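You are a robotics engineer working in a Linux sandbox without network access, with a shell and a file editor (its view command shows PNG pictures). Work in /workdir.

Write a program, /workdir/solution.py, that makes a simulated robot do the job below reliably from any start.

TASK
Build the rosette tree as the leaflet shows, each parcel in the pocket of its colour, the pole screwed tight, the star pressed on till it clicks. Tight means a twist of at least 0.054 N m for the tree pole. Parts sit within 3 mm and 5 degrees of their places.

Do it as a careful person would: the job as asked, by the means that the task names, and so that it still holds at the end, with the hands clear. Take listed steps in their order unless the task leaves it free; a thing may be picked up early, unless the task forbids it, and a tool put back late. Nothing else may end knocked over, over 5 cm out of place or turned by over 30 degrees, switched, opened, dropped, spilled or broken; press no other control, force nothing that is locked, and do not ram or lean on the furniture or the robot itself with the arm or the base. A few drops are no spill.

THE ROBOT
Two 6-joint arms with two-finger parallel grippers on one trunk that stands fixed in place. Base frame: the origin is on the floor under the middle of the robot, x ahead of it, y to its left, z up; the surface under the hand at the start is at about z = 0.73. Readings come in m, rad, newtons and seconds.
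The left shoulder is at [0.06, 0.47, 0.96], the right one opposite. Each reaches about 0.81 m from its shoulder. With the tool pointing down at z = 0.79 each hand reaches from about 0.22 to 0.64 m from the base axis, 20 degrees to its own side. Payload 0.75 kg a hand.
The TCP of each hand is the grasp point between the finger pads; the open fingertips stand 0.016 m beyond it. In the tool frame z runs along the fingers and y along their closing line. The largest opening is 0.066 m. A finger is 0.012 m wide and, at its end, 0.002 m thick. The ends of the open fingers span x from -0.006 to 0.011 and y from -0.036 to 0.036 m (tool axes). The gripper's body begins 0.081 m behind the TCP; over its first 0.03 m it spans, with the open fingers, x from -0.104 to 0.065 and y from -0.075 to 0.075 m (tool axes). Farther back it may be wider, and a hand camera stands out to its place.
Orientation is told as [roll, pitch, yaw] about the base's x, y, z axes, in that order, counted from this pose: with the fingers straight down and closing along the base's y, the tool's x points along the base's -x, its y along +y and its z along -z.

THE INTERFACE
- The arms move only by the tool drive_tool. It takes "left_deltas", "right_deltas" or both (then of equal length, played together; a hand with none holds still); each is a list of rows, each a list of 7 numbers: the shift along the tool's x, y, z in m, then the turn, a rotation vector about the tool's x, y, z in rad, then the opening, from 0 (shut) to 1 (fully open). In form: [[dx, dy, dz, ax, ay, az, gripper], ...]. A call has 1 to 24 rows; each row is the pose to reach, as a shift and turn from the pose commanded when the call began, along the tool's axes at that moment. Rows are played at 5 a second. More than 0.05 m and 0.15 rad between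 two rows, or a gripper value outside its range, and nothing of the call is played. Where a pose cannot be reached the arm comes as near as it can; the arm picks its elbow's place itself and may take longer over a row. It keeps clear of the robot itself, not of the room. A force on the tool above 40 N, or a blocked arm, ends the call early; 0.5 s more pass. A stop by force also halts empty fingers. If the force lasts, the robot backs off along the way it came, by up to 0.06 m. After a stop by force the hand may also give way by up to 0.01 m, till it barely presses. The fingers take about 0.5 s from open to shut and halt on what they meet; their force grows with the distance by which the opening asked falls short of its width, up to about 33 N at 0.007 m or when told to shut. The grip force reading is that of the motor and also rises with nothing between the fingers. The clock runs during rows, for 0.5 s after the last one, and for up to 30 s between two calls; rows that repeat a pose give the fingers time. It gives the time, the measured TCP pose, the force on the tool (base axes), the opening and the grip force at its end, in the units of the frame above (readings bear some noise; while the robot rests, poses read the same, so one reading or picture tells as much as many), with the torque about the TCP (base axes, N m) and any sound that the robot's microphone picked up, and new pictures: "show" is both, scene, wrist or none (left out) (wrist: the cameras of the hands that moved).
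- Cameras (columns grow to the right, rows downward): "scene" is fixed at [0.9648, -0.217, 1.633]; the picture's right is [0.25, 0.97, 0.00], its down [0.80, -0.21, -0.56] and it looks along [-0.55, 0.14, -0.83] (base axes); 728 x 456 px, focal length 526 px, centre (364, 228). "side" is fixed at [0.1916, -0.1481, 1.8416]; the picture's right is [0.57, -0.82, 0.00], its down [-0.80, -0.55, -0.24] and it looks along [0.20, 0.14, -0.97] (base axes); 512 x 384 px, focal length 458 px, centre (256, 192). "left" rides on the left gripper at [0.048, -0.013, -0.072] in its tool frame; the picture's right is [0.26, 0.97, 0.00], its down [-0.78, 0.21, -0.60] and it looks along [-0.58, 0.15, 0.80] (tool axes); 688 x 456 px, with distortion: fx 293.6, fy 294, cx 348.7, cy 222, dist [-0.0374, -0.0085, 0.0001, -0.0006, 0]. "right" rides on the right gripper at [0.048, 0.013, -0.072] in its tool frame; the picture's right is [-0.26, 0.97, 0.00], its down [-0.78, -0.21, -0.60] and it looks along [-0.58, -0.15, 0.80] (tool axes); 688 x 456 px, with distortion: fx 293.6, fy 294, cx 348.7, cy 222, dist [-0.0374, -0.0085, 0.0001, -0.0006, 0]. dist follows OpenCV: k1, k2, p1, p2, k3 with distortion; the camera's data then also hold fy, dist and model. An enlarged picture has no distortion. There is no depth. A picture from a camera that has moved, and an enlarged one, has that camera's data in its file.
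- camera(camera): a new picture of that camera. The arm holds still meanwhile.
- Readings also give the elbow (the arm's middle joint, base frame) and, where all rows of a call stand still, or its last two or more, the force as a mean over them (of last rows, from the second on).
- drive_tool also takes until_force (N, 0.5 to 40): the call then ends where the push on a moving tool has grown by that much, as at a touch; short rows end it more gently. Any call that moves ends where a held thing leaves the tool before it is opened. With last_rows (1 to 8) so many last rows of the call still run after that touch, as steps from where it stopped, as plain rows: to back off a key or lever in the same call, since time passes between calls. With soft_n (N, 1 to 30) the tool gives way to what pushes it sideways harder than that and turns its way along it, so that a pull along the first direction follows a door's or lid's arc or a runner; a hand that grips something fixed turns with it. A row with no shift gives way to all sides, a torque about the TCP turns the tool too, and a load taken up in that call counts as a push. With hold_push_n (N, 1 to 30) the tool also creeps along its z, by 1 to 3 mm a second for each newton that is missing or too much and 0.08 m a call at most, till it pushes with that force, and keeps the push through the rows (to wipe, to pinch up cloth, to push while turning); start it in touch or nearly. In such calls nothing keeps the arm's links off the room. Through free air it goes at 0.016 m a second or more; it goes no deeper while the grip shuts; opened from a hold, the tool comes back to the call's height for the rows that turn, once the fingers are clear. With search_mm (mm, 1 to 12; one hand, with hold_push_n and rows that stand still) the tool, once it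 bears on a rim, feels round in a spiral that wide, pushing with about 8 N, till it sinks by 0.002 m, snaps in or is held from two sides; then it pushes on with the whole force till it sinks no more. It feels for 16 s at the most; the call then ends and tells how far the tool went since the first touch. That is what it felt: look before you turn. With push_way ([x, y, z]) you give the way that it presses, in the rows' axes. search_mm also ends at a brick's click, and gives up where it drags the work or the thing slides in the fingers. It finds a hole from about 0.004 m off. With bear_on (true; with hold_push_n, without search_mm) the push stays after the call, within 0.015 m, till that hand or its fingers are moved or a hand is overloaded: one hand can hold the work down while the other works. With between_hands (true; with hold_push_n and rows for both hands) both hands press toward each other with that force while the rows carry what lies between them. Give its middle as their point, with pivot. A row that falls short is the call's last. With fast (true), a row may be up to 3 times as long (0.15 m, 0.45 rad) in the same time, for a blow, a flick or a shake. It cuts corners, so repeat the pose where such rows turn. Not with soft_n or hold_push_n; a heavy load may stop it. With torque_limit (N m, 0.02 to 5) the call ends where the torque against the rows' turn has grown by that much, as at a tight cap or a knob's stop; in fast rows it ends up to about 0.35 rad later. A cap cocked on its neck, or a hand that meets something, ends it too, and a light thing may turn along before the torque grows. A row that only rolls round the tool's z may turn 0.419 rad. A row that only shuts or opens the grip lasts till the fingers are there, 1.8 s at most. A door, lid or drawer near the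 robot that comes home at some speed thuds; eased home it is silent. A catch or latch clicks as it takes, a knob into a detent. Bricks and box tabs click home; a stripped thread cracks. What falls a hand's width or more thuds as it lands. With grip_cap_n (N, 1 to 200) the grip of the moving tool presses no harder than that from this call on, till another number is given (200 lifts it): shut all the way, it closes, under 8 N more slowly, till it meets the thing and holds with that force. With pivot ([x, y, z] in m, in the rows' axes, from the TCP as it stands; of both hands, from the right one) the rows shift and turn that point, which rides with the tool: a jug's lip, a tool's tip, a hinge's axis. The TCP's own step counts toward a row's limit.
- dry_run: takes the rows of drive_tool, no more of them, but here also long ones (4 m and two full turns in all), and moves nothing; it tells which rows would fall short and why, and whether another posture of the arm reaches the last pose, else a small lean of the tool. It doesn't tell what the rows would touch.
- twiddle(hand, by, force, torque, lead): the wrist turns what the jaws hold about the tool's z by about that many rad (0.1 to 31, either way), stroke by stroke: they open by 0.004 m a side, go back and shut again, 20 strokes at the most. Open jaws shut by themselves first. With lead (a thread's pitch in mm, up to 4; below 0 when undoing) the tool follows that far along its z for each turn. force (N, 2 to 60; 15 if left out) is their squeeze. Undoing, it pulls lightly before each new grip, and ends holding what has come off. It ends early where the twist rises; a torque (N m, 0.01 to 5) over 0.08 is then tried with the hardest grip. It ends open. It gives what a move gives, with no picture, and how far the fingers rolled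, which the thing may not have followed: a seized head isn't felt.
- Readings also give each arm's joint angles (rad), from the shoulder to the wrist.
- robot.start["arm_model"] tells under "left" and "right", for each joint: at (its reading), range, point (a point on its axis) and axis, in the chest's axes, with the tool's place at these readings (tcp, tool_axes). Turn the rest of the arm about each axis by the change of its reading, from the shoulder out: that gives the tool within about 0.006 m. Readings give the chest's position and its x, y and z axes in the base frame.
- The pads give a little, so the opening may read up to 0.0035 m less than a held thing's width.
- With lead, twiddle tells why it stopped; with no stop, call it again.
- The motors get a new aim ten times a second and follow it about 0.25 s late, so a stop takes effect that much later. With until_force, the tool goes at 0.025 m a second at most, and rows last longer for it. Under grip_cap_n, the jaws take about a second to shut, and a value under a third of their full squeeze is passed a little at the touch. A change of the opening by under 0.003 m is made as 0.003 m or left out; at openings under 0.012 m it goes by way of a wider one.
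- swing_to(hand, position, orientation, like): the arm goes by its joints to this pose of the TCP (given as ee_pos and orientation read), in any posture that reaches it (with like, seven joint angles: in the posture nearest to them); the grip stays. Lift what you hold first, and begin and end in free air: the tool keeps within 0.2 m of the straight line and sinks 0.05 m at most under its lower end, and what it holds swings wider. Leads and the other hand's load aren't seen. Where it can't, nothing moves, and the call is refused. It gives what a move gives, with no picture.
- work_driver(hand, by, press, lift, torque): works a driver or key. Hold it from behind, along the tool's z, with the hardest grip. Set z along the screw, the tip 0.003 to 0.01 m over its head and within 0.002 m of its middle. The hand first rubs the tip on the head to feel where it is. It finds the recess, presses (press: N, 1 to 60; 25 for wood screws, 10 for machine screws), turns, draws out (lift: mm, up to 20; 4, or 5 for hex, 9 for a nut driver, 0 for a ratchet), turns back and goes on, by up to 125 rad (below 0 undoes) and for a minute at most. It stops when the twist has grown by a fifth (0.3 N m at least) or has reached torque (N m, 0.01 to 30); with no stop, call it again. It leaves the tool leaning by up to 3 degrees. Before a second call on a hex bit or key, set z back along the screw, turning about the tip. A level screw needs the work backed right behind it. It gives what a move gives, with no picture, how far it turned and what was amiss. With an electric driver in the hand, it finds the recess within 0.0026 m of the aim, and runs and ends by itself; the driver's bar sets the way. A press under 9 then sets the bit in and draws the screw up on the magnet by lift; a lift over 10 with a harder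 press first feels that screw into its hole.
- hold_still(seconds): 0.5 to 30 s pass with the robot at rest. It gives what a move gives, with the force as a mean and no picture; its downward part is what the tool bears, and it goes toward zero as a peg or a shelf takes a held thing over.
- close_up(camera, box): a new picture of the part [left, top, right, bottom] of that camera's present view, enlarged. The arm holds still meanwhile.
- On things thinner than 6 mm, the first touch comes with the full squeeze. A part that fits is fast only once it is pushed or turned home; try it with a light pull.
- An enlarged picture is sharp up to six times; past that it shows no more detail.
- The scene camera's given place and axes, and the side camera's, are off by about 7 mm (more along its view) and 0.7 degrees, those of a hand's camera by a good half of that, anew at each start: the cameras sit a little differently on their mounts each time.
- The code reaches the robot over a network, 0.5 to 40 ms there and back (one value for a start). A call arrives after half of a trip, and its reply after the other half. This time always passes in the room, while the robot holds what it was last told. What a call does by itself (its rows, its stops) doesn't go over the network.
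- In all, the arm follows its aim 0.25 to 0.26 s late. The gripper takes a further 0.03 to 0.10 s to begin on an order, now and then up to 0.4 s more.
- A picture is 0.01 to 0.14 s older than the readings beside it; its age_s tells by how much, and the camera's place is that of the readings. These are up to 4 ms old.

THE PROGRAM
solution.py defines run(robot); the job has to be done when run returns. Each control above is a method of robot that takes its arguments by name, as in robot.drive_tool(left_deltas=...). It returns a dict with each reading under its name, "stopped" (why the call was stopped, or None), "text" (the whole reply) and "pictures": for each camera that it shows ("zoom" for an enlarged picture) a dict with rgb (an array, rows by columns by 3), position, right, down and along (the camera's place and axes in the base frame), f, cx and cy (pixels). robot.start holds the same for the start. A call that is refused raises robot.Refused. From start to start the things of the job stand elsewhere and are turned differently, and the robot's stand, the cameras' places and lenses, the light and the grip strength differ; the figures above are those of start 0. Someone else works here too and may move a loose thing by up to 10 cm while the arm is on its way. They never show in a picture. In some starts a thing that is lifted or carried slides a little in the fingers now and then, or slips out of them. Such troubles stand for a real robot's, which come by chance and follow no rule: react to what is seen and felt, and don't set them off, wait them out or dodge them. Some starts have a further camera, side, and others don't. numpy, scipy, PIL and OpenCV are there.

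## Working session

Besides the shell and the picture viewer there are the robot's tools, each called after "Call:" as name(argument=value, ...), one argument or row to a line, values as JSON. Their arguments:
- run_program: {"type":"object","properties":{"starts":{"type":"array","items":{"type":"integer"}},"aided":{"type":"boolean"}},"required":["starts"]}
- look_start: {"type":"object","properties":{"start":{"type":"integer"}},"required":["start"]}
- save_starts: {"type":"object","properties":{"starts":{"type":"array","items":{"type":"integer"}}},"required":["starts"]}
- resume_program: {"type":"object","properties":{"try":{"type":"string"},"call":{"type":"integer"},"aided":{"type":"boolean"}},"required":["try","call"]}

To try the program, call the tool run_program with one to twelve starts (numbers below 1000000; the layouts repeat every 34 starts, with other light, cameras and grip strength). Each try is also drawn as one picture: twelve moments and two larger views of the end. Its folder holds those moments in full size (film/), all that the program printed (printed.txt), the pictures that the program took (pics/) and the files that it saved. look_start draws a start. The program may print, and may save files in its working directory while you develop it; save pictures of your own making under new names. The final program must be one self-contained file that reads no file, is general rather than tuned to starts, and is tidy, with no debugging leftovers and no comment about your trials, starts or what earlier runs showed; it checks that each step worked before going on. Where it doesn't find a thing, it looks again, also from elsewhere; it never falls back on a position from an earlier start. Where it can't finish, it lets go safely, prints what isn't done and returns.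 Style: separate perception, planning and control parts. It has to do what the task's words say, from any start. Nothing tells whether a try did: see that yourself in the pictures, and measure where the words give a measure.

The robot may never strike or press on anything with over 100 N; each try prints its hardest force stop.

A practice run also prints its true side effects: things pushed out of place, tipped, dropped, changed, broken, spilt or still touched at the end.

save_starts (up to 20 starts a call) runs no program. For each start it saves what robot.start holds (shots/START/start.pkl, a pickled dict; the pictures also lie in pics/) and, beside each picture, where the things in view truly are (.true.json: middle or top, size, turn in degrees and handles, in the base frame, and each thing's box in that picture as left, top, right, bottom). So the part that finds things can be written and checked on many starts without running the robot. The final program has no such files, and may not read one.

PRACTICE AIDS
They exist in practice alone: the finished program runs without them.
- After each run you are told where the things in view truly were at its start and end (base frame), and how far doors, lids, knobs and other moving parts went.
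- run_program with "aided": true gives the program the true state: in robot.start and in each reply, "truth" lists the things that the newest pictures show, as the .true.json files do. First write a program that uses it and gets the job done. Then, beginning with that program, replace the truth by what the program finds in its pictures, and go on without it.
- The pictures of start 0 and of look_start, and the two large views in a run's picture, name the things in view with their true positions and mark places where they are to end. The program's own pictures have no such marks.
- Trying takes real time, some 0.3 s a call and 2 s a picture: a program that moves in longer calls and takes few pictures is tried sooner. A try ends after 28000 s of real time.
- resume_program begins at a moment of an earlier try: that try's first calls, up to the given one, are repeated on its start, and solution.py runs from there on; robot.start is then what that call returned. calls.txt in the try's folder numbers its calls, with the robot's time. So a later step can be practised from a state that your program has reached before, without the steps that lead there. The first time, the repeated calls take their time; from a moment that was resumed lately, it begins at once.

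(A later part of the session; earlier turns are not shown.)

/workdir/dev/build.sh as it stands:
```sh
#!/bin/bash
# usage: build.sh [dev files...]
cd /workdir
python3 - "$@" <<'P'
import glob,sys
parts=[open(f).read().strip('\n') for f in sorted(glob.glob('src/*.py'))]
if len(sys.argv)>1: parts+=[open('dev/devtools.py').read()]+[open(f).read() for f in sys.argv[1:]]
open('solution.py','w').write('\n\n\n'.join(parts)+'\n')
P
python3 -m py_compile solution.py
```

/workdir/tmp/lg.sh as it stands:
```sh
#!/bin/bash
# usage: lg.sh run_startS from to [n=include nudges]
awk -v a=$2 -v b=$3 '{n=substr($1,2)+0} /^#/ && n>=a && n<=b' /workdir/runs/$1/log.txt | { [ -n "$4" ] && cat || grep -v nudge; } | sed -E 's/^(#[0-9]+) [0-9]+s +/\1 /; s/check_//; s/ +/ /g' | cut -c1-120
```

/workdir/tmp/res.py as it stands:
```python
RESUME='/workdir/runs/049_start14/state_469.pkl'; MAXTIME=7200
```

```bash
cd /workdir; ls runs/054_start6 | grep -v state_ ; ls runs/054_start6/film; sed -n '1560,1592p' runs/054_start6/calls.txt | cut -c1-220; echo; grep -nE '^#?15(7[0-9]|8[0-9])' runs/054_start6/calls.log | cut -c1-260 | head -30
```

```text
calls.log
calls.txt
film
film.png
gauges.pkl
log.txt
nudges.pkl
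pics
printed.txt
solution.py
survey_1694.pkl
survey_1786.pkl
survey_1876.pkl
survey_1984.pkl
survey_2092.pkl
survey_2194.pkl
survey_2302.pkl
survey_2410.pkl
survey_2516.pkl
survey_2624.pkl
survey_2732.pkl
survey_724.pkl
survey_94.pkl
00_0s.png
01_68s.png
02_141s.png
03_276s.png
04_525s.png
05_732s.png
06_1001s.png
07_1233s.png
08_1681s.png
09_2295s.png
10_2543s.png
11_2940s.png
1560 1892.7 s close_up
1561 1894.8 s swing_to
1562 1896.4 s swing_to
1563 1898.1 s drive_tool
1564 1899.8 s swing_to
1565 1900.5 s drive_tool
1566 1900.5 s close_up
1567 1902.1 s swing_to
1568 1903.4 s drive_tool
1569 1904.3 s drive_tool
1570 1905.0 s drive_tool
1571 1905.0 s close_up
1572 1907.6 s drive_tool
1573 1908.5 s drive_tool
1574 1909.4 s drive_tool
1575 1910.3 s drive_tool
1576 1911.3 s drive_tool
1577 1912.2 s drive_tool
1578 1913.1 s drive_tool
1579 1913.8 s drive_tool
1580 1915.1 s drive_tool
1581 1917.7 s drive_tool
1582 1919.0 s drive_tool
1583 1920.4 s swing_to
1584 1921.1 s swing_to
1585 1921.8 s swing_to
1586 1923.6 s swing_to
1587 1924.7 s drive_tool
1588 1926.4 s swing_to
1589 1927.7 s swing_to
1590 1928.5 s drive_tool
1591 1928.5 s close_up
1592 1931.0 s swing_to

1570:#1570 drive_tool {'right_deltas': 1} | t: 1905.0 ; right joints allow a turn about the tool's z of: [3.665, -2.443]
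1571:#1571 close_up {'camera': 'right', 'box': [136, 48, 524, 304]} | 1.70 times; it has an f, cx and cy of its own
1572:#1572 drive_tool {'right_deltas': 2} | t: 1907.6 ; right joints allow a turn about the tool's z of: [3.665, -2.443]
1573:#1573 drive_tool {'right_deltas': 2} | t: 1908.5 ; right joints allow a turn about the tool's z of: [3.665, -2.443]
1574:#1574 drive_tool {'right_deltas': 2} | t: 1909.4 ; right joints allow a turn about the tool's z of: [3.665, -2.443]
1575:#1575 drive_tool {'right_deltas': 2} | t: 1910.3 ; right joints allow a turn about the tool's z of: [3.665, -2.443]
1576:#1576 drive_tool {'right_deltas': 2} | t: 1911.3 ; right joints allow a turn about the tool's z of: [3.665, -2.443]
1577:#1577 drive_tool {'right_deltas': 2} | t: 1912.2 ; right joints allow a turn about the tool's z of: [3.665, -2.443]
1578:#1578 drive_tool {'right_deltas': 2} | t: 1913.1 ; right joints allow a turn about the tool's z of: [3.665, -2.443]
1579:#1579 drive_tool {'right_deltas': 1} | t: 1913.8 ; right joints allow a turn about the tool's z of: [3.665, -2.443]
1580:#1580 drive_tool {'right_deltas': 2} | t: 1915.1 ; right joints allow a turn about the tool's z of: [3.665, -2.443]
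1581:#1581 drive_tool {'right_deltas': 7, 'grip_cap_n': 14} | t: 1917.7 ; right joints allow a turn about the tool's z of: [3.665, -2.443]
1582:#1582 drive_tool {'right_deltas': 4} | t: 1919.0 ; right joints allow a turn about the tool's z of: [3.665, -2.269]
1583:#1583 swing_to {'hand': 'right', 'position': [0.292857536785614, -0.29496310445983387, 0.8702293715826122], 'orientation': [0.12753387026013563, 0.3033031041403995, 1.260769953903561], 'like': [0.682567155541544, 0. | t: 1920.4
1584:#1584 swing_to {'hand': 'right', 'position': [0.4248473854436397, -0.08370192843263888, 0.9245647951603393], 'orientation': [-0.026330166045014147, -0.8177893956418202, 0.9656989548516545], 'like': [0.77045596215214 | t: 1921.1 ; heard: thud ; stopped (ri
1585:#1585 swing_to {'hand': 'right', 'position': [0.29007731510707574, -0.2988284525360606, 0.8626404625078423], 'orientation': [0.14296909789851797, 0.32689192186771265, 1.2639238095048473], 'like': [0.6790987920662447 | t: 1921.8
1586:#1586 swing_to {'hand': 'right', 'position': [0.23852615408784286, -0.4971379264816654, 1.0986882700865839], 'orientation': [0.028666045251948626, -0.26454366907394355, -0.025278220546990245], 'like': [-0.2449105888 | t: 1923.6
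1587:#1587 drive_tool {'left_deltas': 3} | t: 1924.7 ; left joints allow a turn about the tool's z of: [2.793, -3.142]
1588:#1588 swing_to {'hand': 'left', 'position': [0.4358429809658956, 0.3183984142862916, 1.162947359239551], 'orientation': [-0.14833421740984187, -0.6462237249690016, -0.7324022138222428], 'like': [0.16176202644145055, | t: 1926.4
1589:#1589 swing_to {'hand': 'left', 'position': [0.4957771174543425, 0.05047136248269932, 1.1416367119048016], 'orientation': [-0.006417411153533337, -1.0392368557136942, -1.4283149906120296], 'like': [0.542865794293072 | t: 1927.7
```

```bash
cd /workdir; sed -n '1582,1586p' runs/054_start6/calls.log | cut -c1-900; ls runs/054_start6/pics | awk -F_ '$1>1690 && $1<1790' | grep png | head -40; cat tmp/gm.py | head -40; cat tmp/gv.py
```

```text
#1582 drive_tool {'right_deltas': 4} | t: 1919.0 ; right joints allow a turn about the tool's z of: [3.665, -2.269]
#1583 swing_to {'hand': 'right', 'position': [0.292857536785614, -0.29496310445983387, 0.8702293715826122], 'orientation': [0.12753387026013563, 0.3033031041403995, 1.260769953903561], 'like': [0.682567155541544, 0. | t: 1920.4
#1584 swing_to {'hand': 'right', 'position': [0.4248473854436397, -0.08370192843263888, 0.9245647951603393], 'orientation': [-0.026330166045014147, -0.8177893956418202, 0.9656989548516545], 'like': [0.77045596215214 | t: 1921.1 ; heard: thud ; stopped (right hand): the held thing left the tool; the commanded pose is now the measured one
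#1585 swing_to {'hand': 'right', 'position': [0.29007731510707574, -0.2988284525360606, 0.8626404625078423], 'orientation': [0.14296909789851797, 0.32689192186771265, 1.2639238095048473], 'like': [0.6790987920662447 | t: 1921.8
#1586 swing_to {'hand': 'right', 'position': [0.23852615408784286, -0.4971379264816654, 1.0986882700865839], 'orientation': [0.028666045251948626, -0.26454366907394355, -0.025278220546990245], 'like': [-0.2449105888 | t: 1923.6
1693_left.png
1696_left.png
1699_left.png
1702_left.png
1705_left.png
1708_left.png
1712_left.png
1715_left.png
1718_left.png
1722_left.png
1725_left.png
1728_left.png
1734_right.png
1737_right.png
1740_right.png
1743_right.png
1746_right.png
1749_right.png
1752_right.png
1755_right.png
1758_right.png
1761_right.png
1764_right.png
1767_right.png
1771_right.png
1774_right.png
1777_right.png
1784_zoom.png
1787_zoom.png
exec(open('tmp/gv.py').read())
# usage: gm.py cols size run:k,k,k ...
ims=[]
for a in sys.argv[3:]:
    r,ks=a.split(':'); G=gauges(r)
    for k in ks.split(','):
        full=k.endswith('f'); k=int(k.rstrip('f')); f=G[k]['fit']
        for j in range(len(f.views)): ims.append(thumb(f,j,r[-2:]+' '+G[k]['name'].replace('check_','')+' %.2f'%f.support,int(sys.argv[2]),not full))
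grid(ims,int(sys.argv[1]))
exec(open('tmp/pre.py').read()); exec(open('dev/harness.py').read())
def rundir(r): return sorted(glob.glob('runs/*'))[-1] if r=='last' else f'runs/{r}' if '_' in str(r) else glob.glob(f'runs/{int(r):03d}_*')[0]
def gauges(r):
    out={}
    with open(rundir(r)+'/gauges.pkl','rb') as f:
        while True:
            try: g=pickle.load(f); out[g['k']]=g
            except EOFError: return out
def thumb(fit,k,label,size=300,crop=True):
    im=draw(fit,k,crop,size); im=(255*(im/255.)**0.7).astype(np.uint8); cv2.putText(im,label,(3,12),0,0.4,(0,255,255)); return im
if sys.argv[0].endswith('gv.py'):
    # usage: gv.py run cols size ks...
    G=gauges(sys.argv[1]); ims=[]
    ks=[k for a in sys.argv[4:] for k in (range(int(a.split('-')[0]),int(a.split('-')[-1])+1) if a[0].isdigit() else [k for k in G if a in G[k]['name']]) if k in G]
    for k in ks:
        f=G[k]['fit']
        for j in range(len(f.views)): ims.append(thumb(f,j,G[k]['name'].replace('check_','')+' %.2f'%f.support,int(sys.argv[3]),not os.environ.get('FULL')))
    grid(ims,int(sys.argv[2]))
```

```bash
cd /workdir; cat dev/harness.py; cat dev/resume.sh
```

```text
import types, traceback
SOL=types.ModuleType('sol'); sys.modules['sol']=SOL
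for _n,_c in list(globals().items()):
    if isinstance(_c,type) and _c.__module__ in(__name__,'builtins','sol') and _n[0].isupper(): _c.__module__='sol'; setattr(SOL,_n,_c)
def _vget(s):
    d=dict(s.__dict__); d['rgb']=cv2.imencode('.jpg',s.rgb,[cv2.IMWRITE_JPEG_QUALITY,96,cv2.IMWRITE_JPEG_SAMPLING_FACTOR,cv2.IMWRITE_JPEG_SAMPLING_FACTOR_444])[1]; return d
def _vset(s,d): s.__dict__.update(d); s.rgb=cv2.imdecode(d['rgb'],1)
View.__getstate__=_vget; View.__setstate__=_vset
Arm.__getstate__=lambda s:{k:v for k,v in s.__dict__.items() if k not in('robot','reply')}
MAXT=24; MAXTIME=7200
class DEV: inner=[]; depth=0; troubles=0; robot=None; builder=None; t0=time.time(); n0=0; k=0
def ncall(): return DEV.n0+(DEV.robot.n if DEV.robot else 0)
def log(*a):
    with open('log.txt','a') as o: print('#%d %.0fs'%(ncall(),time.time()-DEV.t0),*a,file=o)
def mm(v): return '['+' '.join('%.1f'%x for x in np.array(v)*1e3)+']'
def deg(v): return '['+' '.join('%.1f'%x for x in np.degrees(v))+']'
def solid_name(s):
    for n in 'POLE_HEEL BEAD TRUNK POLE POLE_TOP POLE_FOOT PARCEL BASE STAR CUP'.split():
        if globals()[n].quads.shape==s.quads.shape and np.allclose(globals()[n].quads,s.quads): return n
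    return 'ROSETTE'
def watch_gauge(f):
    def g(solid,views,pose,*a,**k):
        DEV.depth+=1
        try: fit=f(solid,views,pose,*a,**k)
        finally: DEV.depth-=1
        if f.__name__ in('gauge_rim','gauge_crosswise'): DEV.inner.append(fit)
        if f.__name__=='gauge_shown':
            inner,DEV.inner=DEV.inner,[]
            if DEV.robot:
                for one in (inner if solid.kind=='rosette' else inner[-1:]):
                    DEV.k+=1; name=f'g{DEV.k} {sys._getframe(2).f_code.co_name} {solid.name.replace(" ","_")}'
                    log('  ',name,'n%d sup %.2f'%(len(one.views),one.support),'d',mm(one.pose.p-pose.p),deg(rot_log(one.pose.R@pose.R.T)))
                    with open('gauges.pkl','ab') as o: pickle.dump(dict(k=DEV.k,name=name,fit=one,f=f.__name__,pose=pose,a=a,kw=k),o)
            return fit
        if not DEV.depth: DEV.inner=[]
        if DEV.robot and not DEV.depth:
            if f.__name__=='gauge_lying': pose=solid.pose
            DEV.k+=1; who=sys._getframe(1).f_code.co_name; name=f'g{DEV.k} {who} {solid.name.replace(" ","_") if isinstance(solid,Part) else solid_name(solid)}'
            log('  ',name,'n%d sup %.2f'%(len(fit.views),fit.support),'d',mm(fit.pose.p-pose.p),deg(rot_log(fit.pose.R@pose.R.T)))
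            with open('gauges.pkl','ab') as o: pickle.dump(dict(k=DEV.k,name=name,fit=fit,f=f.__name__,pose=pose,a=a if f.__name__!='gauge_lying' else a[:1],kw=k),o)
        return fit
    return g
gauge,gauge_held,gauge_lying,gauge_shown,gauge_crosswise,gauge_rim=map(watch_gauge,(gauge,gauge_held,gauge_lying,gauge_shown,gauge_crosswise,gauge_rim))
def wrap_method(cls,name,before=None,after=None):
    f=getattr(cls,name)
    def g(s,*a,**k):
        if before: before(s,*a,**k)
        r=f(s,*a,**k)
        if after: after(s,r,*a,**k)
        return r
    setattr(cls,name,g)
def checkpoint(b,*a):
    pickle.dump((b,ncall(),DEV.k),open(f'state_{ncall()}.pkl','wb'))
def _errand(b,e):
    if time.time()-DEV.t0>MAXTIME: raise KeyboardInterrupt
    DEV.builder=b; checkpoint(b); r=e.take; log('ERRAND',e.part.name,r.arm.side,'lean',r.grasp.lean,'cost %.1f'%e.cost,'at',mm(e.part.centre),'spot '+mm(e.spot.p) if e.spot else '')
wrap_method(Builder,'run_errand',_errand)
def _deliver(b,arm): checkpoint(b); log('DELIVER',arm.part.name,b.attempts)
wrap_method(Builder,'deliver',_deliver)
wrap_method(Builder,'recover',lambda b:log('RECOVER'))
_nudge=Arm.nudge; _play=Arm.play
def play(s,commands,**o):
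    f=sys._getframe(1)
    if f.f_code.co_name=='nudge': L=f.f_locals; DEV.last=dict(side=s.side,q=s.q.copy(),motor=s.motor.copy(),prev=s.aim_joints.copy(),way=L['way'].copy(),target=L['target'].copy(),cmd=commands[0].copy(),free=L['floor'],learned={k:v.copy() for k,v in s.learned_lag.items()},J=L['J'].copy(),t0=s.reply and s.reply['t'],who=sys._getframe(3).f_code.co_name,part=s.part and s.part.name)
    return _play(s,commands,**o)
def nudge(s,*a,**k):
    r=_nudge(s,*a,**k)
    if DEV.robot:
        d=DEV.last; log('      nudge',mm(r),'step',mm(d['target']-d['motor']),'err',mm(s.motor-d['target']))
        with open('nudges.pkl','ab') as o: pickle.dump(dict(d,after=s.motor.copy(),miss=r,n=ncall(),t=s.reply['t'],force=s.force),o)
    return r
Arm.nudge=nudge; Arm.play=play
wrap_method(Arm,'grip',None,lambda s,r,o,*a,**k:o==0 and log('   grip',s.width,s.reply[s.side+'_grasp_force']))
wrap_method(Arm,'press',None,lambda s,r,rest,f:log('   press',f,mm(s.pose.p-s.links.forward(rest+s.offsets).p),s.force,s.sounds))
wrap_method(Arm,'turn_with_mate',None,lambda s,r,*a:log('   TWIN',s.squeeze,s.mate.squeeze,s.width,s.mate.width,s.sounds,s.mate.sounds))
wrap_method(Planner,'twin_stroke',None,lambda s,r:DEV.robot and (log('   twin',[(x.arm.side,round(x.cost,1)) for x in r]),r or print('NO TWIN')))
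wrap_method(Arm,'note',lambda s,r:'heard' in r['text'] and 'snap' not in r['text'] and print('#%d'%ncall(),[l for l in r['text'].splitlines() if l.startswith('heard')]))
wrap_method(Builder,'adopt',None,lambda s,r,*a:log('   adopt shift',mm(r)))
wrap_method(Builder,'check_hanging_pole',None,lambda s,r,*a:log('   FOOT',mm((s.scene.base.inverse()@a[0].pose@a[0].hold).apply(s.scene.pole.tip))))
wrap_method(Builder,'pole_gap',None,lambda s,r,*a:log('   GAP %.2f'%(r*1e3)))
_ab=angle_between
def angle_between(a,b):
    r=_ab(a,b); f=sys._getframe(1)
    if f.f_code.co_name=='enter': L=f.f_locals; log('   ENTRY depth %.1f off %.1f tilt %.0f slip'%(-L['z']*1e3,math.hypot(L['x'],L['y'])*1e3,np.degrees(r)),mm(L['slip']))
    return r
_build=Builder.step
def _step(b):
    try: _build(b)
    except (ValueError,IndexError,cv2.error): log(traceback.format_exc()); print('FAULT',traceback.format_exc()[-500:]); raise
Builder.step=_step
def _finder(s,scene,views,*a):
    if DEV.robot: pickle.dump(views,open(f'survey_{ncall()}.pkl','wb'))
wrap_method(Finder,'__init__',_finder)
wrap_method(Finder,'find_parts',None,lambda s,r,*a:DEV.robot and log('SURVEY missing:',[p.name for p in s.scene.loose() if not p.pose]))
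_ti=Trouble.__init__
def _trouble(s,*a):
    _ti(s,*a)
    if DEV.robot:
        log('TROUBLE',*a); print('#%d'%ncall(),'T:',str(a[0])[:110]); DEV.troubles+=1
        if DEV.troubles>=MAXT: raise KeyboardInterrupt
Trouble.__init__=_trouble
RESUME=None
_run=run
def run(robot):
    DEV.robot=robot=Rec(robot)
    try:
        if RESUME:
            b,DEV.n0,DEV.k=pickle.load(open(RESUME,'rb')); robot.n0=DEV.n0
            for arm in b.arms.values():
                rested=arm.rested; arm.robot=robot; arm.read(robot.start) if arm.side+'_ee_pos' in robot.start else None; arm.rested=rested
            b.scene.__dict__.setdefault('refuted',[]); b.__dict__.setdefault('reseatings',2); l,r=b.arms.values(); l.mate,r.mate=r,l
            for p,f in zip(b.scene.parts,Scene().parts): p.__dict__.pop('gripped',0); p.__dict__.pop('shown',0); p.__dict__.update({k:v for k,v in f.__dict__.items() if k not in p.__dict__})
            if '_prep' in globals(): DEV.builder=b; _prep(b,robot)
            DEV.builder=b; t=b.build(); b.finish(); print('left',[p.name for p in b.scene.loose()],t)
        else: _run(robot)
    except (Exception,KeyboardInterrupt):
        if DEV.builder: checkpoint(DEV.builder)
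        log(traceback.format_exc()); print('ABORT' if 'KeyboardInterrupt' in traceback.format_exc() else traceback.format_exc()[-700:])
    import resource; log('END rss',resource.getrusage(0).ru_maxrss//1024); print('calls',ncall(),'real %.0fs'%(time.time()-DEV.t0))
#!/bin/bash
# usage: resume.sh try call [maxtime] [more dev files]
cd /workdir; f=/workdir/runs/$1/state_$2.pkl; echo "RESUME='$f'; MAXTIME=${3:-7200}" > tmp/res.py; shift; shift; shift
dev/build.sh dev/harness.py tmp/res.py "$@"; ls $f
```

```bash
cd /workdir; python3 tmp/gm.py 2 600 054_start6:206f,207f,208f
```

```text
(no output)
```

View /workdir/tmp/a.png

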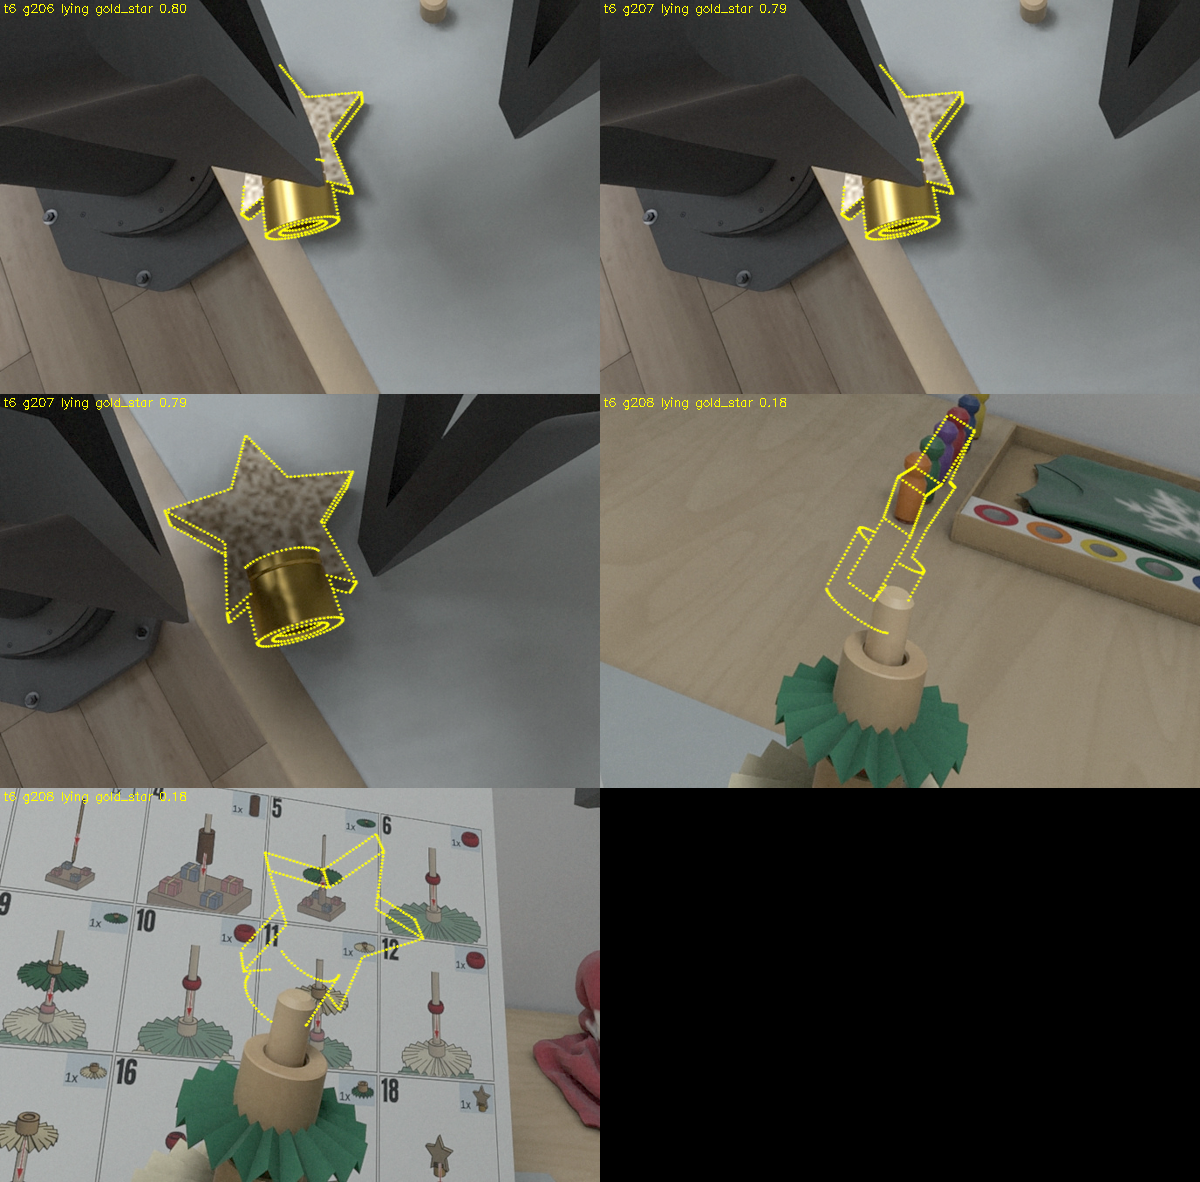

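```bash
cd /workdir; cat src/50_plan.py src/52_sights.py
```

```text
# =============================================================================================
# Planning: free room and routes
# =============================================================================================

class Room:
    """Blocks to keep clear of, each given with its frame."""

    def __init__(self, blocks):
        poses = [frame @ middle for frame, (middle, _, _) in blocks]
        self.R, self.p = np.array([pose.R for pose in poses]), np.array([pose.p for pose in poses])
        self.half, self.corner = (np.array([shape[k] for _, shape in blocks]) for k in (1, 2))

    def distances(self, points, which=slice(None)):
        corner = self.corner[which, None]
        x, y, z = np.moveaxis(np.abs((points - self.p[which, None]) @ self.R[which]) - self.half[which, None], 2, 0)
        x, y = x + corner, y + corner
        side = np.hypot(np.maximum(x, 0), np.maximum(y, 0)) + np.minimum(np.maximum(x, y), 0) - corner
        return np.hypot(np.maximum(side, 0), np.maximum(z, 0)) + np.minimum(np.maximum(side, z), 0)

    def clearance(self, balls):
        """The least distance of any ball, given as place and radius, from any block."""
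        rough = (self.distances(balls[::17, :3]) - balls[::17, 3]).min(1)
        return (self.distances(balls[:, :3], rough < rough.min() + 0.035) - balls[:, 3]).min()


class Figure:
    """An arm's hand at some opening, with its load, as balls that grow with their distance from the fingertips."""

    def __init__(self, arm, opening, loaded=False):
        self.arm = arm
        points = [arm.body_points, fingers(opening).cloud(0.006)]
        if loaded and arm.part:
            points.append(arm.hold.apply(arm.part.solid.cloud(0.009)))
        points = np.concatenate(points)
        self.balls = np.c_[points, 0.035 * np.maximum(np.linalg.norm(points - [0, 0, 0.012], axis=1) - 0.025, 0)]

    def at(self, q):
        elbow, wrist, tool, _ = self.arm.links.chain(q)
        forearm = np.c_[np.linspace(wrist, elbow, 18), np.full(18, 0.04)]
        return np.r_[forearm, np.c_[tool.apply(self.balls[:, :3]), self.balls[:, 3]]]


def arm_blocks(arm, q):
    """An arm as an obstacle for the other one."""
    elbow, wrist, tool, _ = arm.links.chain(q)
    return [(tool, block(35, 60, -75, 17, 25)), (tool @ Pose(None, [-0.024, 0, 0]), block(90, 75, -230, -70, 30)),
            (Pose(rot_between(UP, unit(elbow - wrist)), wrist), drum(45, -30, 330))]


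def joint_runs(links, poses):
    """The joint angles along some poses, for each posture of the wrist that gets through them all."""
    for roll in (0.0, np.pi):
        run = [np.full(6, roll)]
        for pose in poses:
            run.append(links.inverse(pose, run[-1]))
            if run[-1] is None:
                return
        run = np.array(run[1:])
        if links.within_limits(run) and (np.abs(np.diff(run, axis=0)) < 1).all():
            yield run


def posture_cost(links, run):
    """Grows as the arm nears its full stretch, the shoulder its stop or the wrist its straight pose."""
    stretch = np.linalg.norm(np.array([links.chain(q)[1] for q in run]) - links.shoulder, axis=1).max()
    bend = np.abs(run[:, 4]).min() * (np.ptp(np.sign(run[:, 4])) == 0)
    if stretch > 0.598 or bend < 0.12:
        return np.inf
    strains = np.array([(stretch - 0.56) / 0.022, (0.5 - bend) / 0.2, (run[:, 1].max() - links.limits[1, 1]) / 0.04 + 2])
    return (np.maximum(strains, 0) ** 2).sum() + 0.05 * (run[0, 3] ** 2 + run[0, 5] ** 2)


def detours(links, q):
    """Postures round about one: with the tool drawn back, aside and up, and with the arm folded."""
    tool, axes = links.forward(q), np.array([-level(q[0]), level(q[0] + np.pi / 2), UP])
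    shifts = itertools.product((0, 0.06, 0.16), (-0.05, 0, 0.05), (0, 0.04, 0.1, 0.2))
    postures = [links.inverse(tool.shifted(np.array(shift) @ axes), q) for shift in shifts] + [np.r_[q[0], -0.55, 1.7, q[3:]]]
    return [q for q in postures if q is not None and links.within_limits(q)]


def route(figure, room, start, goal, margin=0.02):
    """Joint waypoints from one posture to another that keep clear of the room, by a smaller margin if need be."""
    links, lever = figure.arm.links, np.array([0.6, 0.6, 0.45, 0.2, 0.3, 0.13])
    ends = [(q, room.clearance(figure.at(q))) for q in (start, goal)]

    def length(a, b):
        return np.linalg.norm((b - a) * lever, axis=-1)

    def spare(q):
        need = min(margin, *(min(clear, 0.7 * clear) - 0.001 + 0.12 * length(q, end) for end, clear in ends))
        return room.clearance(figure.at(q)) - need

    def free(a, b):
        gone, whole = 0.0, length(a, b)
        while gone < whole:
            left = spare(a + (b - a) * gone / whole)
            if left < 0:
                return False
            gone += max(0.006, 0.6 * left)
        return True

    if free(start, goal):
        return [goal]
    stops = np.array([start, goal] + [q for q in detours(links, start) + detours(links, goal) if spare(q) > 0])
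    costs, tried = length(stops[:, None], stops) + 0.05, set()
    while True:
        total, before = dijkstra(costs, indices=1, return_predecessors=True)
        if np.isinf(total[0]):
            if margin < 0.005:
                raise Trouble(f"no free route for the {figure.arm.side} arm")
            return route(figure, room, start, goal, margin / 2.2)
        way = [0]
        while way[-1] != 1:
            way.append(before[way[-1]])
        for i, j in set(zip(way, way[1:])) - tried:
            tried.add((i, j))
            if not free(stops[i], stops[j]):
                costs[i, j] = costs[j, i] = np.inf
        if np.isfinite(costs[way[:-1], way[1:]]).all():
            return stops[way[1:]]
# =============================================================================================
# Planning: where to look from
# =============================================================================================

SURVEY = [(0.30, 0.42, 1.02, 0.0, -0.25), (0.42, 0.54, 0.98, -0.2, 0.0), (0.54, 0.42, 1.06, 0.1, 0.0),
          (0.42, 0.42, 0.98, 0.5, 0.0), (0.42, 0.30, 0.92, 1.1, 0.3), (0.35, 0.25, 0.87, 0.6, 0.2),
          (0.23, 0.30, 0.98, 0.0, -0.3), (0.33, 0.22, 0.98, 0.2, -0.2), (0.28, 0.00, 0.93, 0.9, 0.1),
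          (0.36, 0.05, 0.95, 0.1, 0.15), (0.40, 0.12, 0.90, 0.9, 0.6), (0.40, 0.20, 1.02, 0.2, 0.8),
          (0.50, 0.20, 1.07, 0.3, 0.1), (0.50, 0.10, 1.07, 0.7, 0.4), (0.58, 0.32, 1.07, 0.4, 0.15)]
PARKED = (0.25, 0.5, 1.1, 0.0, 0.3)


def posture(arm, x, outward, z, inward, lean):
    """An arm's joints for a pose that is given for either side alike."""
    side = np.sign(arm.links.shoulder[1])
    return arm.links.inverse(Pose(tool_axes(-side * inward, lean), [x, side * outward, z]))


def survey_postures(arm, count):
    """The postures of an arm's survey; they are different ones each time."""
    change = np.array([0.025, 0.04, 0.02, 0.25, 0.1]) * np.sin(count * np.array([2.0, 1.3, 0.5, 4.4, 3.6]))
    postures = [posture(arm, *(stop + change)) for stop in SURVEY]
    return [q for q in postures if q is not None and arm.links.within_limits(q)]


def poses_around(tool, backs, sides, ups):
    """A tool's pose, shifted by millimetres away from where its camera looks, sideways and up."""
    side = tool.R[:, 1]
    axes = np.array([np.cross(UP, side), side, UP]) / 1000
    return [tool.shifted(np.array(shift) @ axes) for shift in itertools.product(backs, sides, ups)]


def poses_facing(arm, point, leans=(0.45, 0.75, 1.0)):
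    """Tool poses that point at a place from some way off, on an arm's side of it."""
    headings = math.atan2(*(point - arm.links.shoulder)[1::-1]) + np.linspace(-1.25, 1.25, 11)
    return [backed_off(Pose(tool_axes(heading, lean), point), distance)
            for heading, lean, distance in itertools.product(headings, leans, (0.07, 0.12, 0.18, 0.25, 0.32))]


def insight(arm, tool, targets, screens):
    """What a picture taken at a tool pose would tell about the targets' place, as an information matrix."""
    camera, screens = arm.camera_at(tool), [*screens, (fingers(arm.width), tool)]
    outlines = [pose.apply(solid.outline(pose.inverse().apply(camera.pose.p), 0.003)[0]) for solid, pose in targets]
    shown = np.prod([in_sight(camera, points, screens, 15).sum() / max(len(points), 10) for points in outlines])
    ray = np.concatenate(outlines).mean(0) - camera.pose.p
    return shown ** (3 / len(targets)) * (np.eye(3) - np.outer(unit(ray), unit(ray))) / (np.linalg.norm(ray) + 0.2) ** 2


def vantages(arm, room, tools, near, targets, screens, last=None):
    """The joints for the two tool poses that together show some targets, each a solid with its pose, best.

    With a `last` pose from which it will be seen in any case, only one more is chosen, which is `near` if none is free.
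    """
    figure, options = Figure(arm, arm.width), []
    for tool in tools:
        q = arm.links.inverse(tool, near)
        if q is not None and arm.links.within_limits(q) and (cost := posture_cost(arm.links, q[None])) < 6:
            told = insight(arm, tool, targets, screens)
            if np.trace(told) > 0.8 and room.clearance(figure.at(q)) > 0.01:
                options.append((told / (1 + cost), [q]))
    pairs = itertools.product(options, [(insight(arm, last, targets, screens), [])]) if last else itertools.combinations(options, 2)
    best = max(pairs, key=lambda pair: np.linalg.eigvalsh(pair[0][0] + pair[1][0])[0], default=None)
    if not best and not last:
        raise Trouble(f"the {arm.side} arm finds no place to look from")
    return best[0][1] + best[1][1] if best else [near]
```

```bash
cd /workdir; grep -l "thud" runs/*/calls.log 2>/dev/null | wc -l; for f in runs/0[3-5]*/calls.log; do grep -H "thud\|left the tool" $f | sed -E "s/\{.*'position': \[([0-9.-]{5})[0-9]*, ([0-9.-]{5})[0-9]*, ([0-9.-]{5})[0-9]*\].*\}/pos \1 \2 \3/" | cut -c1-170; done | head -60
```

```text
2
runs/041_start3/calls.log:#717 drive_tool {'left_deltas': 10} | t: 1124.7 ; left joints allow a turn about the tool's z of: [1.222, -4.712] ; stopped in row 10 (left hand
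runs/042_start7/calls.log:#1371 drive_tool {'right_deltas': 3} | t: 1783.3 ; right joints allow a turn about the tool's z of: [1.222, -4.712] ; stopped in row 3 (right ha
runs/043_start4/calls.log:#1291 swing_to {'hand': 'right', 'position': [0.47265974486972784, -0.14985430758407875, 1.012548886107906], 'orientation': [-0.0990310081592927
runs/047_start5/calls.log:#1463 swing_to {'hand': 'right', 'position': [0.2534720127618624, -0.4961258867699517, 1.1045716335502058], 'orientation': [-0.00719180864151025
runs/048_start1/calls.log:#154 swing_to {'hand': 'right', 'position': [0.5145617784943555, -0.1427407710053858, 0.8575408903286734], 'orientation': [0.031764089561794676,
runs/048_start10/calls.log:#1202 drive_tool {'left_deltas': 2} | t: 1566.0 ; left joints allow a turn about the tool's z of: [3.84, -2.094] ; stopped in row 2 (left hand)
runs/048_start12/calls.log:#976 drive_tool {'right_deltas': 7} | t: 1365.4 ; right joints allow a turn about the tool's z of: [4.712, -1.222] ; stopped in row 7 (right ha
runs/048_start36/calls.log:#662 drive_tool {'left_deltas': 10} | t: 967.7 ; left joints allow a turn about the tool's z of: [1.571, -4.538] ; stopped in row 9 (left hand)
runs/048_start39/calls.log:#776 drive_tool {'right_deltas': 2} | t: 1118.9 ; right joints allow a turn about the tool's z of: [1.745, -4.189] ; stopped in row 2 (right ha
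runs/054_start4/calls.log:#1400 drive_tool {'right_deltas': 1} | t: 1784.8 ; right joints allow a turn about the tool's z of: [2.094, -3.84] ; stopped in row 1 (right han
runs/054_start6/calls.log:#625 drive_tool {'left_deltas': 4} | t: 835.5 ; left joints allow a turn about the tool's z of: [1.92, -4.189] ; stopped in row 4 (left hand): t
runs/054_start6/calls.log:#1146 drive_tool {'right_deltas': 2} | t: 1421.5 ; right joints allow a turn about the tool's z of: [4.014, -2.094] ; stopped in row 2 (right ha
runs/054_start6/calls.log:#1584 swing_to {'hand': 'right', 'position': [0.4248473854436397, -0.08370192843263888, 0.9245647951603393], 'orientation': [-0.0263301660450141
```

```bash
cd /workdir; cat tmp/pre.py; cat tmp/mock.py | head -150
```

```text
import glob
for f in sorted(glob.glob('/workdir/src/*.py')): exec(open(f).read())
exec(open('/workdir/dev/devtools.py').read())
exec(open('/workdir/dev/plot.py').read())
import json
class FakeRobot:
    def __init__(s,i): s.start=pickle.load(open(f'/workdir/shots/{i}/start.pkl','rb'))
def ortho(v,origin,ex,ey,xr,yr,s=4000,step=0.01,gain=1.0,grid_on=True):
    xs=np.arange(xr[0],xr[1],1/s); ys=np.arange(yr[0],yr[1],1/s)
    P=np.array(origin)+xs[None,:,None]*np.array(ex)+ys[:,None,None]*np.array(ey)
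    px=v.project(P).astype(np.float32)
    im=cv2.remap(v.rgb[...,::-1],px[...,0],px[...,1],cv2.INTER_CUBIC)
    if gain!=1: im=(255*(im/255.)**(1/gain)).astype(np.uint8)
    im=np.ascontiguousarray(im)
    if grid_on:
        ov=im.copy()
        for x in np.arange(np.ceil(xr[0]/step),xr[1]/step):
            c=int(round((x*step-xr[0])*s)); cv2.line(ov,(c,0),(c,im.shape[0]),(0,255,255) if x else (0,0,255),1)
        for y in np.arange(np.ceil(yr[0]/step),yr[1]/step):
            c=int(round((y*step-yr[0])*s)); cv2.line(ov,(0,c),(im.shape[1],c),(0,255,255) if y else (0,0,255),1)
        im=cv2.addWeighted(im,0.65,ov,0.35,0)
        for x in np.arange(np.ceil(xr[0]/step),xr[1]/step): cv2.putText(im,'%g'%round(x*step*1e3,1),(int((x*step-xr[0])*s)-8,10),0,0.35,(255,255,255))
        for y in np.arange(np.ceil(yr[0]/step),yr[1]/step): cv2.putText(im,'%g'%round(y*step*1e3,1),(0,int((y*step-yr[0])*s)+3),0,0.35,(255,255,255))
    return im
def tri(vs,pxs):
    A=np.zeros((3,3)); b=np.zeros(3)
    for v,p in zip(vs,pxs):
        r=v.rays([p])[0]; M=np.eye(3)-np.outer(r,r); A+=M; b+=M@v.pose.p
    X=np.linalg.solve(A,b); return X,[np.linalg.norm(v.project(X)-p).round(1) for v,p in zip(vs,pxs)]
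def circ(v,pxs,z):
    P=v.onto_level(pxs,z)[:,:2]; s=np.linalg.lstsq(np.c_[2*P,np.ones(len(P))],(P**2).sum(1),rcond=None)[0]
    return s[:2],2e3*np.sqrt(s[2]+s[:2]@s[:2])
def draw(fit,k=0,crop=True,size=460,col=(0,255,255),im=None):
    v=fit.views[k]; e=Edges(fit.solid,fit.pose,v,fit.spacing,fit.screens[k]); im=np.ascontiguousarray(v.rgb[...,::-1])
    lo,hi=(np.maximum(e.pixels.min(0)-25,0).astype(int),np.minimum(e.pixels.max(0)+25,v.size).astype(int)) if crop and len(e.pixels) else (np.zeros(2,int),np.array(v.size))
    s=size/max(hi-lo); im=cv2.resize(im[lo[1]:hi[1],lo[0]:hi[0]],None,fx=s,fy=s,interpolation=cv2.INTER_CUBIC)
    for p in (e.pixels-lo+0.5)*s-0.5: cv2.circle(im,tuple((p*16).astype(int).tolist()),12,col,-1,cv2.LINE_AA,4)
    return np.ascontiguousarray(im[::-1,::-1])
def tell(n,f): 
    C=np.sqrt(np.diag(np.linalg.inv(f.information))) if hasattr(f,'information') else np.zeros(6)
    print(n,(f.pose.p*1e3).round(2),'tilt',np.degrees(f.pose.R[:2,2]).round(2),'sup %.2f sc %.2f'%(f.support,f.score),'sd',(C[:3]*1e3).round(2),np.degrees(C[3:]).round(1))
def big_set(st):
    fn=f'/workdir/tmp/big{st}.pkl'
    if os.path.exists(fn): return load_views(fn)
    run=f'/workdir/runs/004_start{st}'
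    L=pickle.load(open(run+'/log.pkl','rb')); fs=[f for f in sorted(glob.glob(run+'/pics/*.png')) if not f.split('/')[-1].startswith('000')]
    arms={s:Arm(FakeRobot(st),s) for s in('left','right')}; views=[]
    for r,f in zip([r for r in L if r['tag']=='pic'],fs):
        v=View(dict(r['pic'],rgb=cv2.imread(f)[...,::-1]),r['cam']); v.motor=arms[v.side].links.from_readings(r['q']); v.width=0.066; views.append(v)
    pts,m=calibrate(arms,views[::2])
    for v in views: v.pose=arms[v.side].true_camera(v); v.tool=arms[v.side].links.forward(v.motor+arms[v.side].offsets)
    save_views(fn,views,pts=pts,cal={s:np.r_[a.offsets,a.lens_error.p,rot_log(a.lens_error.R)] for s,a in arms.items()}); return load_views(fn)
def solve_dims(make,x0,groups,reach=0.0008,sp=0.001,S=[.01,.01,.01,.1,.1,.1],rounds=4,free=None):
    """groups: list of (views, pose). Gauss-Newton on the dimensions with a pose per group."""
    x=np.array(x0,float); poses=[p for _,p in groups]; free=range(len(x)) if free is None else free
    for it in range(rounds):
        solid=make(*x); H=np.eye(len(x))*1.0; g=np.zeros(len(x)); alts=[make(*(x+0.01*np.eye(len(x))[k])) for k in range(len(x))]
        for gi,(vs,_) in enumerate(groups):
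            f=Fit(solid,vs,poses[gi],S,sp).refine((2*reach,reach,reach)); poses[gi]=f.pose; Js=[];ms=[];ws=[]
            for e in f.edges():
                off,st=e.find(reach); v=e.view
                # nearest model edge for each point
                A,B=[v.project(f.pose.apply(solid.edges[:,k])) for k in(0,1)]; d=B-A
                t=np.clip(((e.pixels[:,None]-A)*d).sum(2)/((d*d).sum(1)+1e-9),0,1); dist=np.linalg.norm(A+t[...,None]*d-e.pixels[:,None],axis=2)
                front=solid.facing(f.pose.inverse().apply(v.pose.p))[solid.sides].sum(1); dist[:,~((front==1)|(solid.sharp&(front==2)))]=1e9
                w=dist.argmin(1); t=t[np.arange(len(w)),w][:,None]
                def px(s): return v.project(f.pose.apply(s.edges[w,0]*(1-t)+s.edges[w,1]*t))
                Jx=np.stack([((px(a)-px(solid))*e.normals).sum(1)/0.01*(k in free) for k,a in enumerate(alts)],1)
                Js.append(np.c_[np.einsum("nij,nj->ni",e.by_pose,e.normals),Jx]/e.scale[:,None]); m=off/e.scale; ms.append(m)
                ws.append(st*e.weights/np.hypot(0.0002,1/e.scale)**2/(1+(m/np.maximum(0.4*reach,0.7/e.scale))**2)**2)
            J=np.concatenate(Js);m=np.concatenate(ms);w=np.concatenate(ws); N=J.T@(w[:,None]*J); b=J.T@(w*m); Ci=np.linalg.inv(N[:6,:6]+f.prior)
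            H+=N[6:,6:]-N[6:,:6]@Ci@N[:6,6:]; g+=b[6:]-N[6:,:6]@Ci@b[:6]
        x+=np.linalg.solve(H,g)
    print('dims',x.round(2),'sd',np.sqrt(np.diag(np.linalg.inv(H))).round(2),[(p.p*1e3).round(1) for p in poses]); return x,poses
def truth(i):
    out={}
    for f in glob.glob(f'/workdir/shots/{i}/pics/*.true.json'):
        for t in json.load(open(f))['things']: out[t['name'],tuple(t['centre'])]=t
    return list(out.values())
def survey(st,run='900'):
    d=load_views(f'/workdir/data/{run}_start{st}/cal.pkl'); A={s:Arm(FakeRobot(st),s) for s in('left','right')}
    for s,a in A.items():
        c=d['cal'][s]; a.offsets=c[:6]; a.lens_error=Pose(rot_exp(c[9:]),c[6:9])
    return A,d['views'],d['pts']
def tracks_of(st,views):
    fn=f'/workdir/tmp/trk{st}.pkl'
    if not os.path.exists(fn): pickle.dump(find_tracks(views),open(fn,'wb'))
    return pickle.load(open(fn,'rb'))
exec(open('tmp/d3.py').read())
cv2.setNumThreads(1)
# logic and planner dry run with a perfect robot
class MF:
    def __init__(s,pose,spread=None): s.pose=pose; s.support=0.9; s.spread=[.004]*6
def _move(a,q): a.motor=np.array(q); a.aim_joints=a.motor; a.aim=a.links.forward(a.motor); N[0]+=1
def _play(a,c,**o):
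    _move(a,c[-1]); a.width=a.opening if a.opening else 0.02
    a.squeeze=33
    a.sounds.append('snap')
Arm.play=_play; Arm.lag=lambda a,q,w:np.zeros(6)
def _aim(a,q): _move(a,q); return True
Arm.aim_at=_aim; Arm.interrupted=lambda a:False
def _look(a,*k): N[0]+=1; v=types.SimpleNamespace(screens=[],pose=a.camera_at(a.pose).pose,tool=a.pose); v.moved=lambda c:v; return v
Arm.look=_look
anchored_on_base=lambda v,*a:v; bearings=lambda *a:Pose()
gauge=lambda s,v,p,*a:MF(p); gauge_held=gauge_crosswise=gauge; gauge_shown=lambda part,v,p,*a:(p,0.9); gauge_gap=lambda *a:0.0
gauge_lying=lambda part,*a:MF(part.pose)
Builder.seek_on_tree=lambda s,p:None
Builder.survey=lambda s,parts:(_ for _ in ()).throw(KeyboardInterrupt())
_re=Builder.run_errand
def re_(b,e):
    out.append('%s%s:%s%.0f%s'%(e.part.name[:3],e.part.kind[:1],e.take.arm.side[0].upper(),e.cost,'*' if e.spot else '')); _re(b,e)
checkpoint=lambda *a:None; log=lambda *a:None
Builder.run_errand=re_
def _t(s,*a):
    Exception.__init__(s,*a)
    out.append('T<%s>'%a[0])
Trouble.__init__=_t
_ts=Planner.twin_stroke
def ts(p):
    t0=time.process_time(); r=_ts(p); print('   twin',p.scene.base.p[:2],[(x.arm.side,'%.1f l%.2f n%d'%(x.cost,x.grasp.lean,len(x.poses)-2),round(np.degrees(math.atan2(x.poses[1].R[1,2],x.poses[1].R[0,2]))),'%.2f'%x.poses[1].p[2]) for x in r],'%.1fs'%(time.process_time()-t0)); return r
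Planner.twin_stroke=ts
_pw=Builder.post_watcher
def pw(b,run,tools,targets,*k):
    S=_pw(b,run,tools,targets,*k); w=run.arm.mate; p=targets[0][1].p
    c=[w.camera_at(w.links.forward(q)).pose.p-p for q in S]
    (W if targets[0][0] is POLE_TOP else WF).append([round(np.degrees(angle_between(c[0]*[1,1,0],c[1]*[1,1,0])))]+[round(np.linalg.norm(x)*100) for x in c])
    return S
Builder.post_watcher=pw
def fresh(old):
    s=Scene()
    for k in 'mat leaflet base cup posts'.split(): setattr(s,k,getattr(old,k))
    left=list(old.parts)
    for p in s.parts:
        o=next(o for o in left if o.name==p.name); left.remove(o); p.pose,p.spread=o.pose,o.spread
    return s
_route=route
def route(f,room,s,g,*m):
    if m: out.append("Tm%.3f"%m[0])
    try: return _route(f,room,s,g,*m)
    except Trouble:
        pickle.dump((b,f,room,s,g),open("tmp/route.pkl","wb")); out.append("T"+traceback.extract_stack()[-3].name+traceback.extract_stack()[-4].name); raise
for st in map(int,sys.argv[1:]):
    N=[0]; out=[]; W=[]; t=time.process_time()
    b=Builder(FakeRobot(st)); b.scene=b.planner.scene=fresh(pickle.load(open(f'tmp/scene_{st}.pkl','rb'))); WF=[]
    for a in b.arms.values(): a.motor=posture(a,*PARKED); a.reply={'stopped':None,a.side+'_grasp_force':0}
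    b.SETBACKS=4
    try: b.build(); b.finish()
    except KeyboardInterrupt: pass
    W=np.array(W or [[0,0,0]])
    print(st,'left',len(b.scene.loose()),'calls',N[0],'cpu %.0f'%(time.process_time()-t),'sep',W[:,0].min(),W[:,0].max(),'dist',W[:,1:].min(),W[:,1:].max(),'foot',WF[:1],' '.join(o for o in out if o[0]=='T' or o[-1]=='*' or float(o.split(':')[1][1:])>4),flush=True)
```

```bash
cd /workdir; for r in 054_start18 054_start6 054_start4 054_start7; do echo $r; grep -E "TWIN|twin|TROUBLE" runs/$r/log.txt | head -8 | cut -c1-200; done; tmp/lg.sh 054_start6 600 740 | head -40
```

```text
054_start18
#577 1064s    twin [('left', np.float64(0.1)), ('right', np.float64(1.7))]
#606 1095s    TWIN 33.1 33.2 0.0084 0.0065 [] []
054_start6
#507 922s    twin [('left', np.float64(5.4)), ('right', np.float64(0.6))]
#539 955s    TWIN 32.8 32.8 0.0074 0.0085 [] []
#626 1061s TROUBLE the giant green rosette is not in the hand
#1585 2895s TROUBLE the gold star is not in the hand
#1594 2909s TROUBLE the gold star is not where it was seen
#1694 2979s TROUBLE there is no way to bring the gold star
#1702 2992s TROUBLE the gold star is not where it was seen
#1786 3049s TROUBLE there is no way to bring the gold star
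054_start4
#440 794s    twin [('left', np.float64(1.1)), ('right', np.float64(0.5))]
#469 827s    TWIN 31.7 31.9 0.0084 0.0061 [] []
054_start7
#452 858s    twin []
#468 873s TROUBLE the right arm did not get there: out of reach
#1230 2311s TROUBLE the red bead is not where it was seen
#602 g67 lying brown_trunk n1 sup 0.90 d [0.0 1.7 0.4] [0.6 -0.3 0.9]
#602 ERRAND giant green rosette left lean 0.78 cost 4.4 at [614.4 178.5 745.0] spot [330.5 -150.5 761.4]
#608 g68 lying giant_green_rosette n1 sup 0.64 d [0.5 0.8 0.5] [0.0 -0.0 2.9]
#613 g69 lying giant_green_rosette n2 sup 0.67 d [0.0 0.0 -0.0] [0.1 -0.1 6.1]
#619 grip 0.0204 1.4
#624 g70 held giant_green_rosette n1 sup 0.60 d [-0.2 -0.0 -0.3] [0.0 0.0 -0.0]
#626 TROUBLE the giant green rosette is not in the hand
#626 RECOVER
#724 SURVEY missing: []
#724 ERRAND giant green rosette right lean 0.92 cost 0.1 at [327.9 -152.0 745.2] 
#729 g71 lying giant_green_rosette n1 sup 0.68 d [-2.4 0.6 0.9] [0.1 -0.0 15.2]
#734 g72 lying giant_green_rosette n2 sup 0.60 d [-0.1 -0.1 0.1] [0.0 -0.0 -2.8]
#740 grip 0.0197 1.1
```

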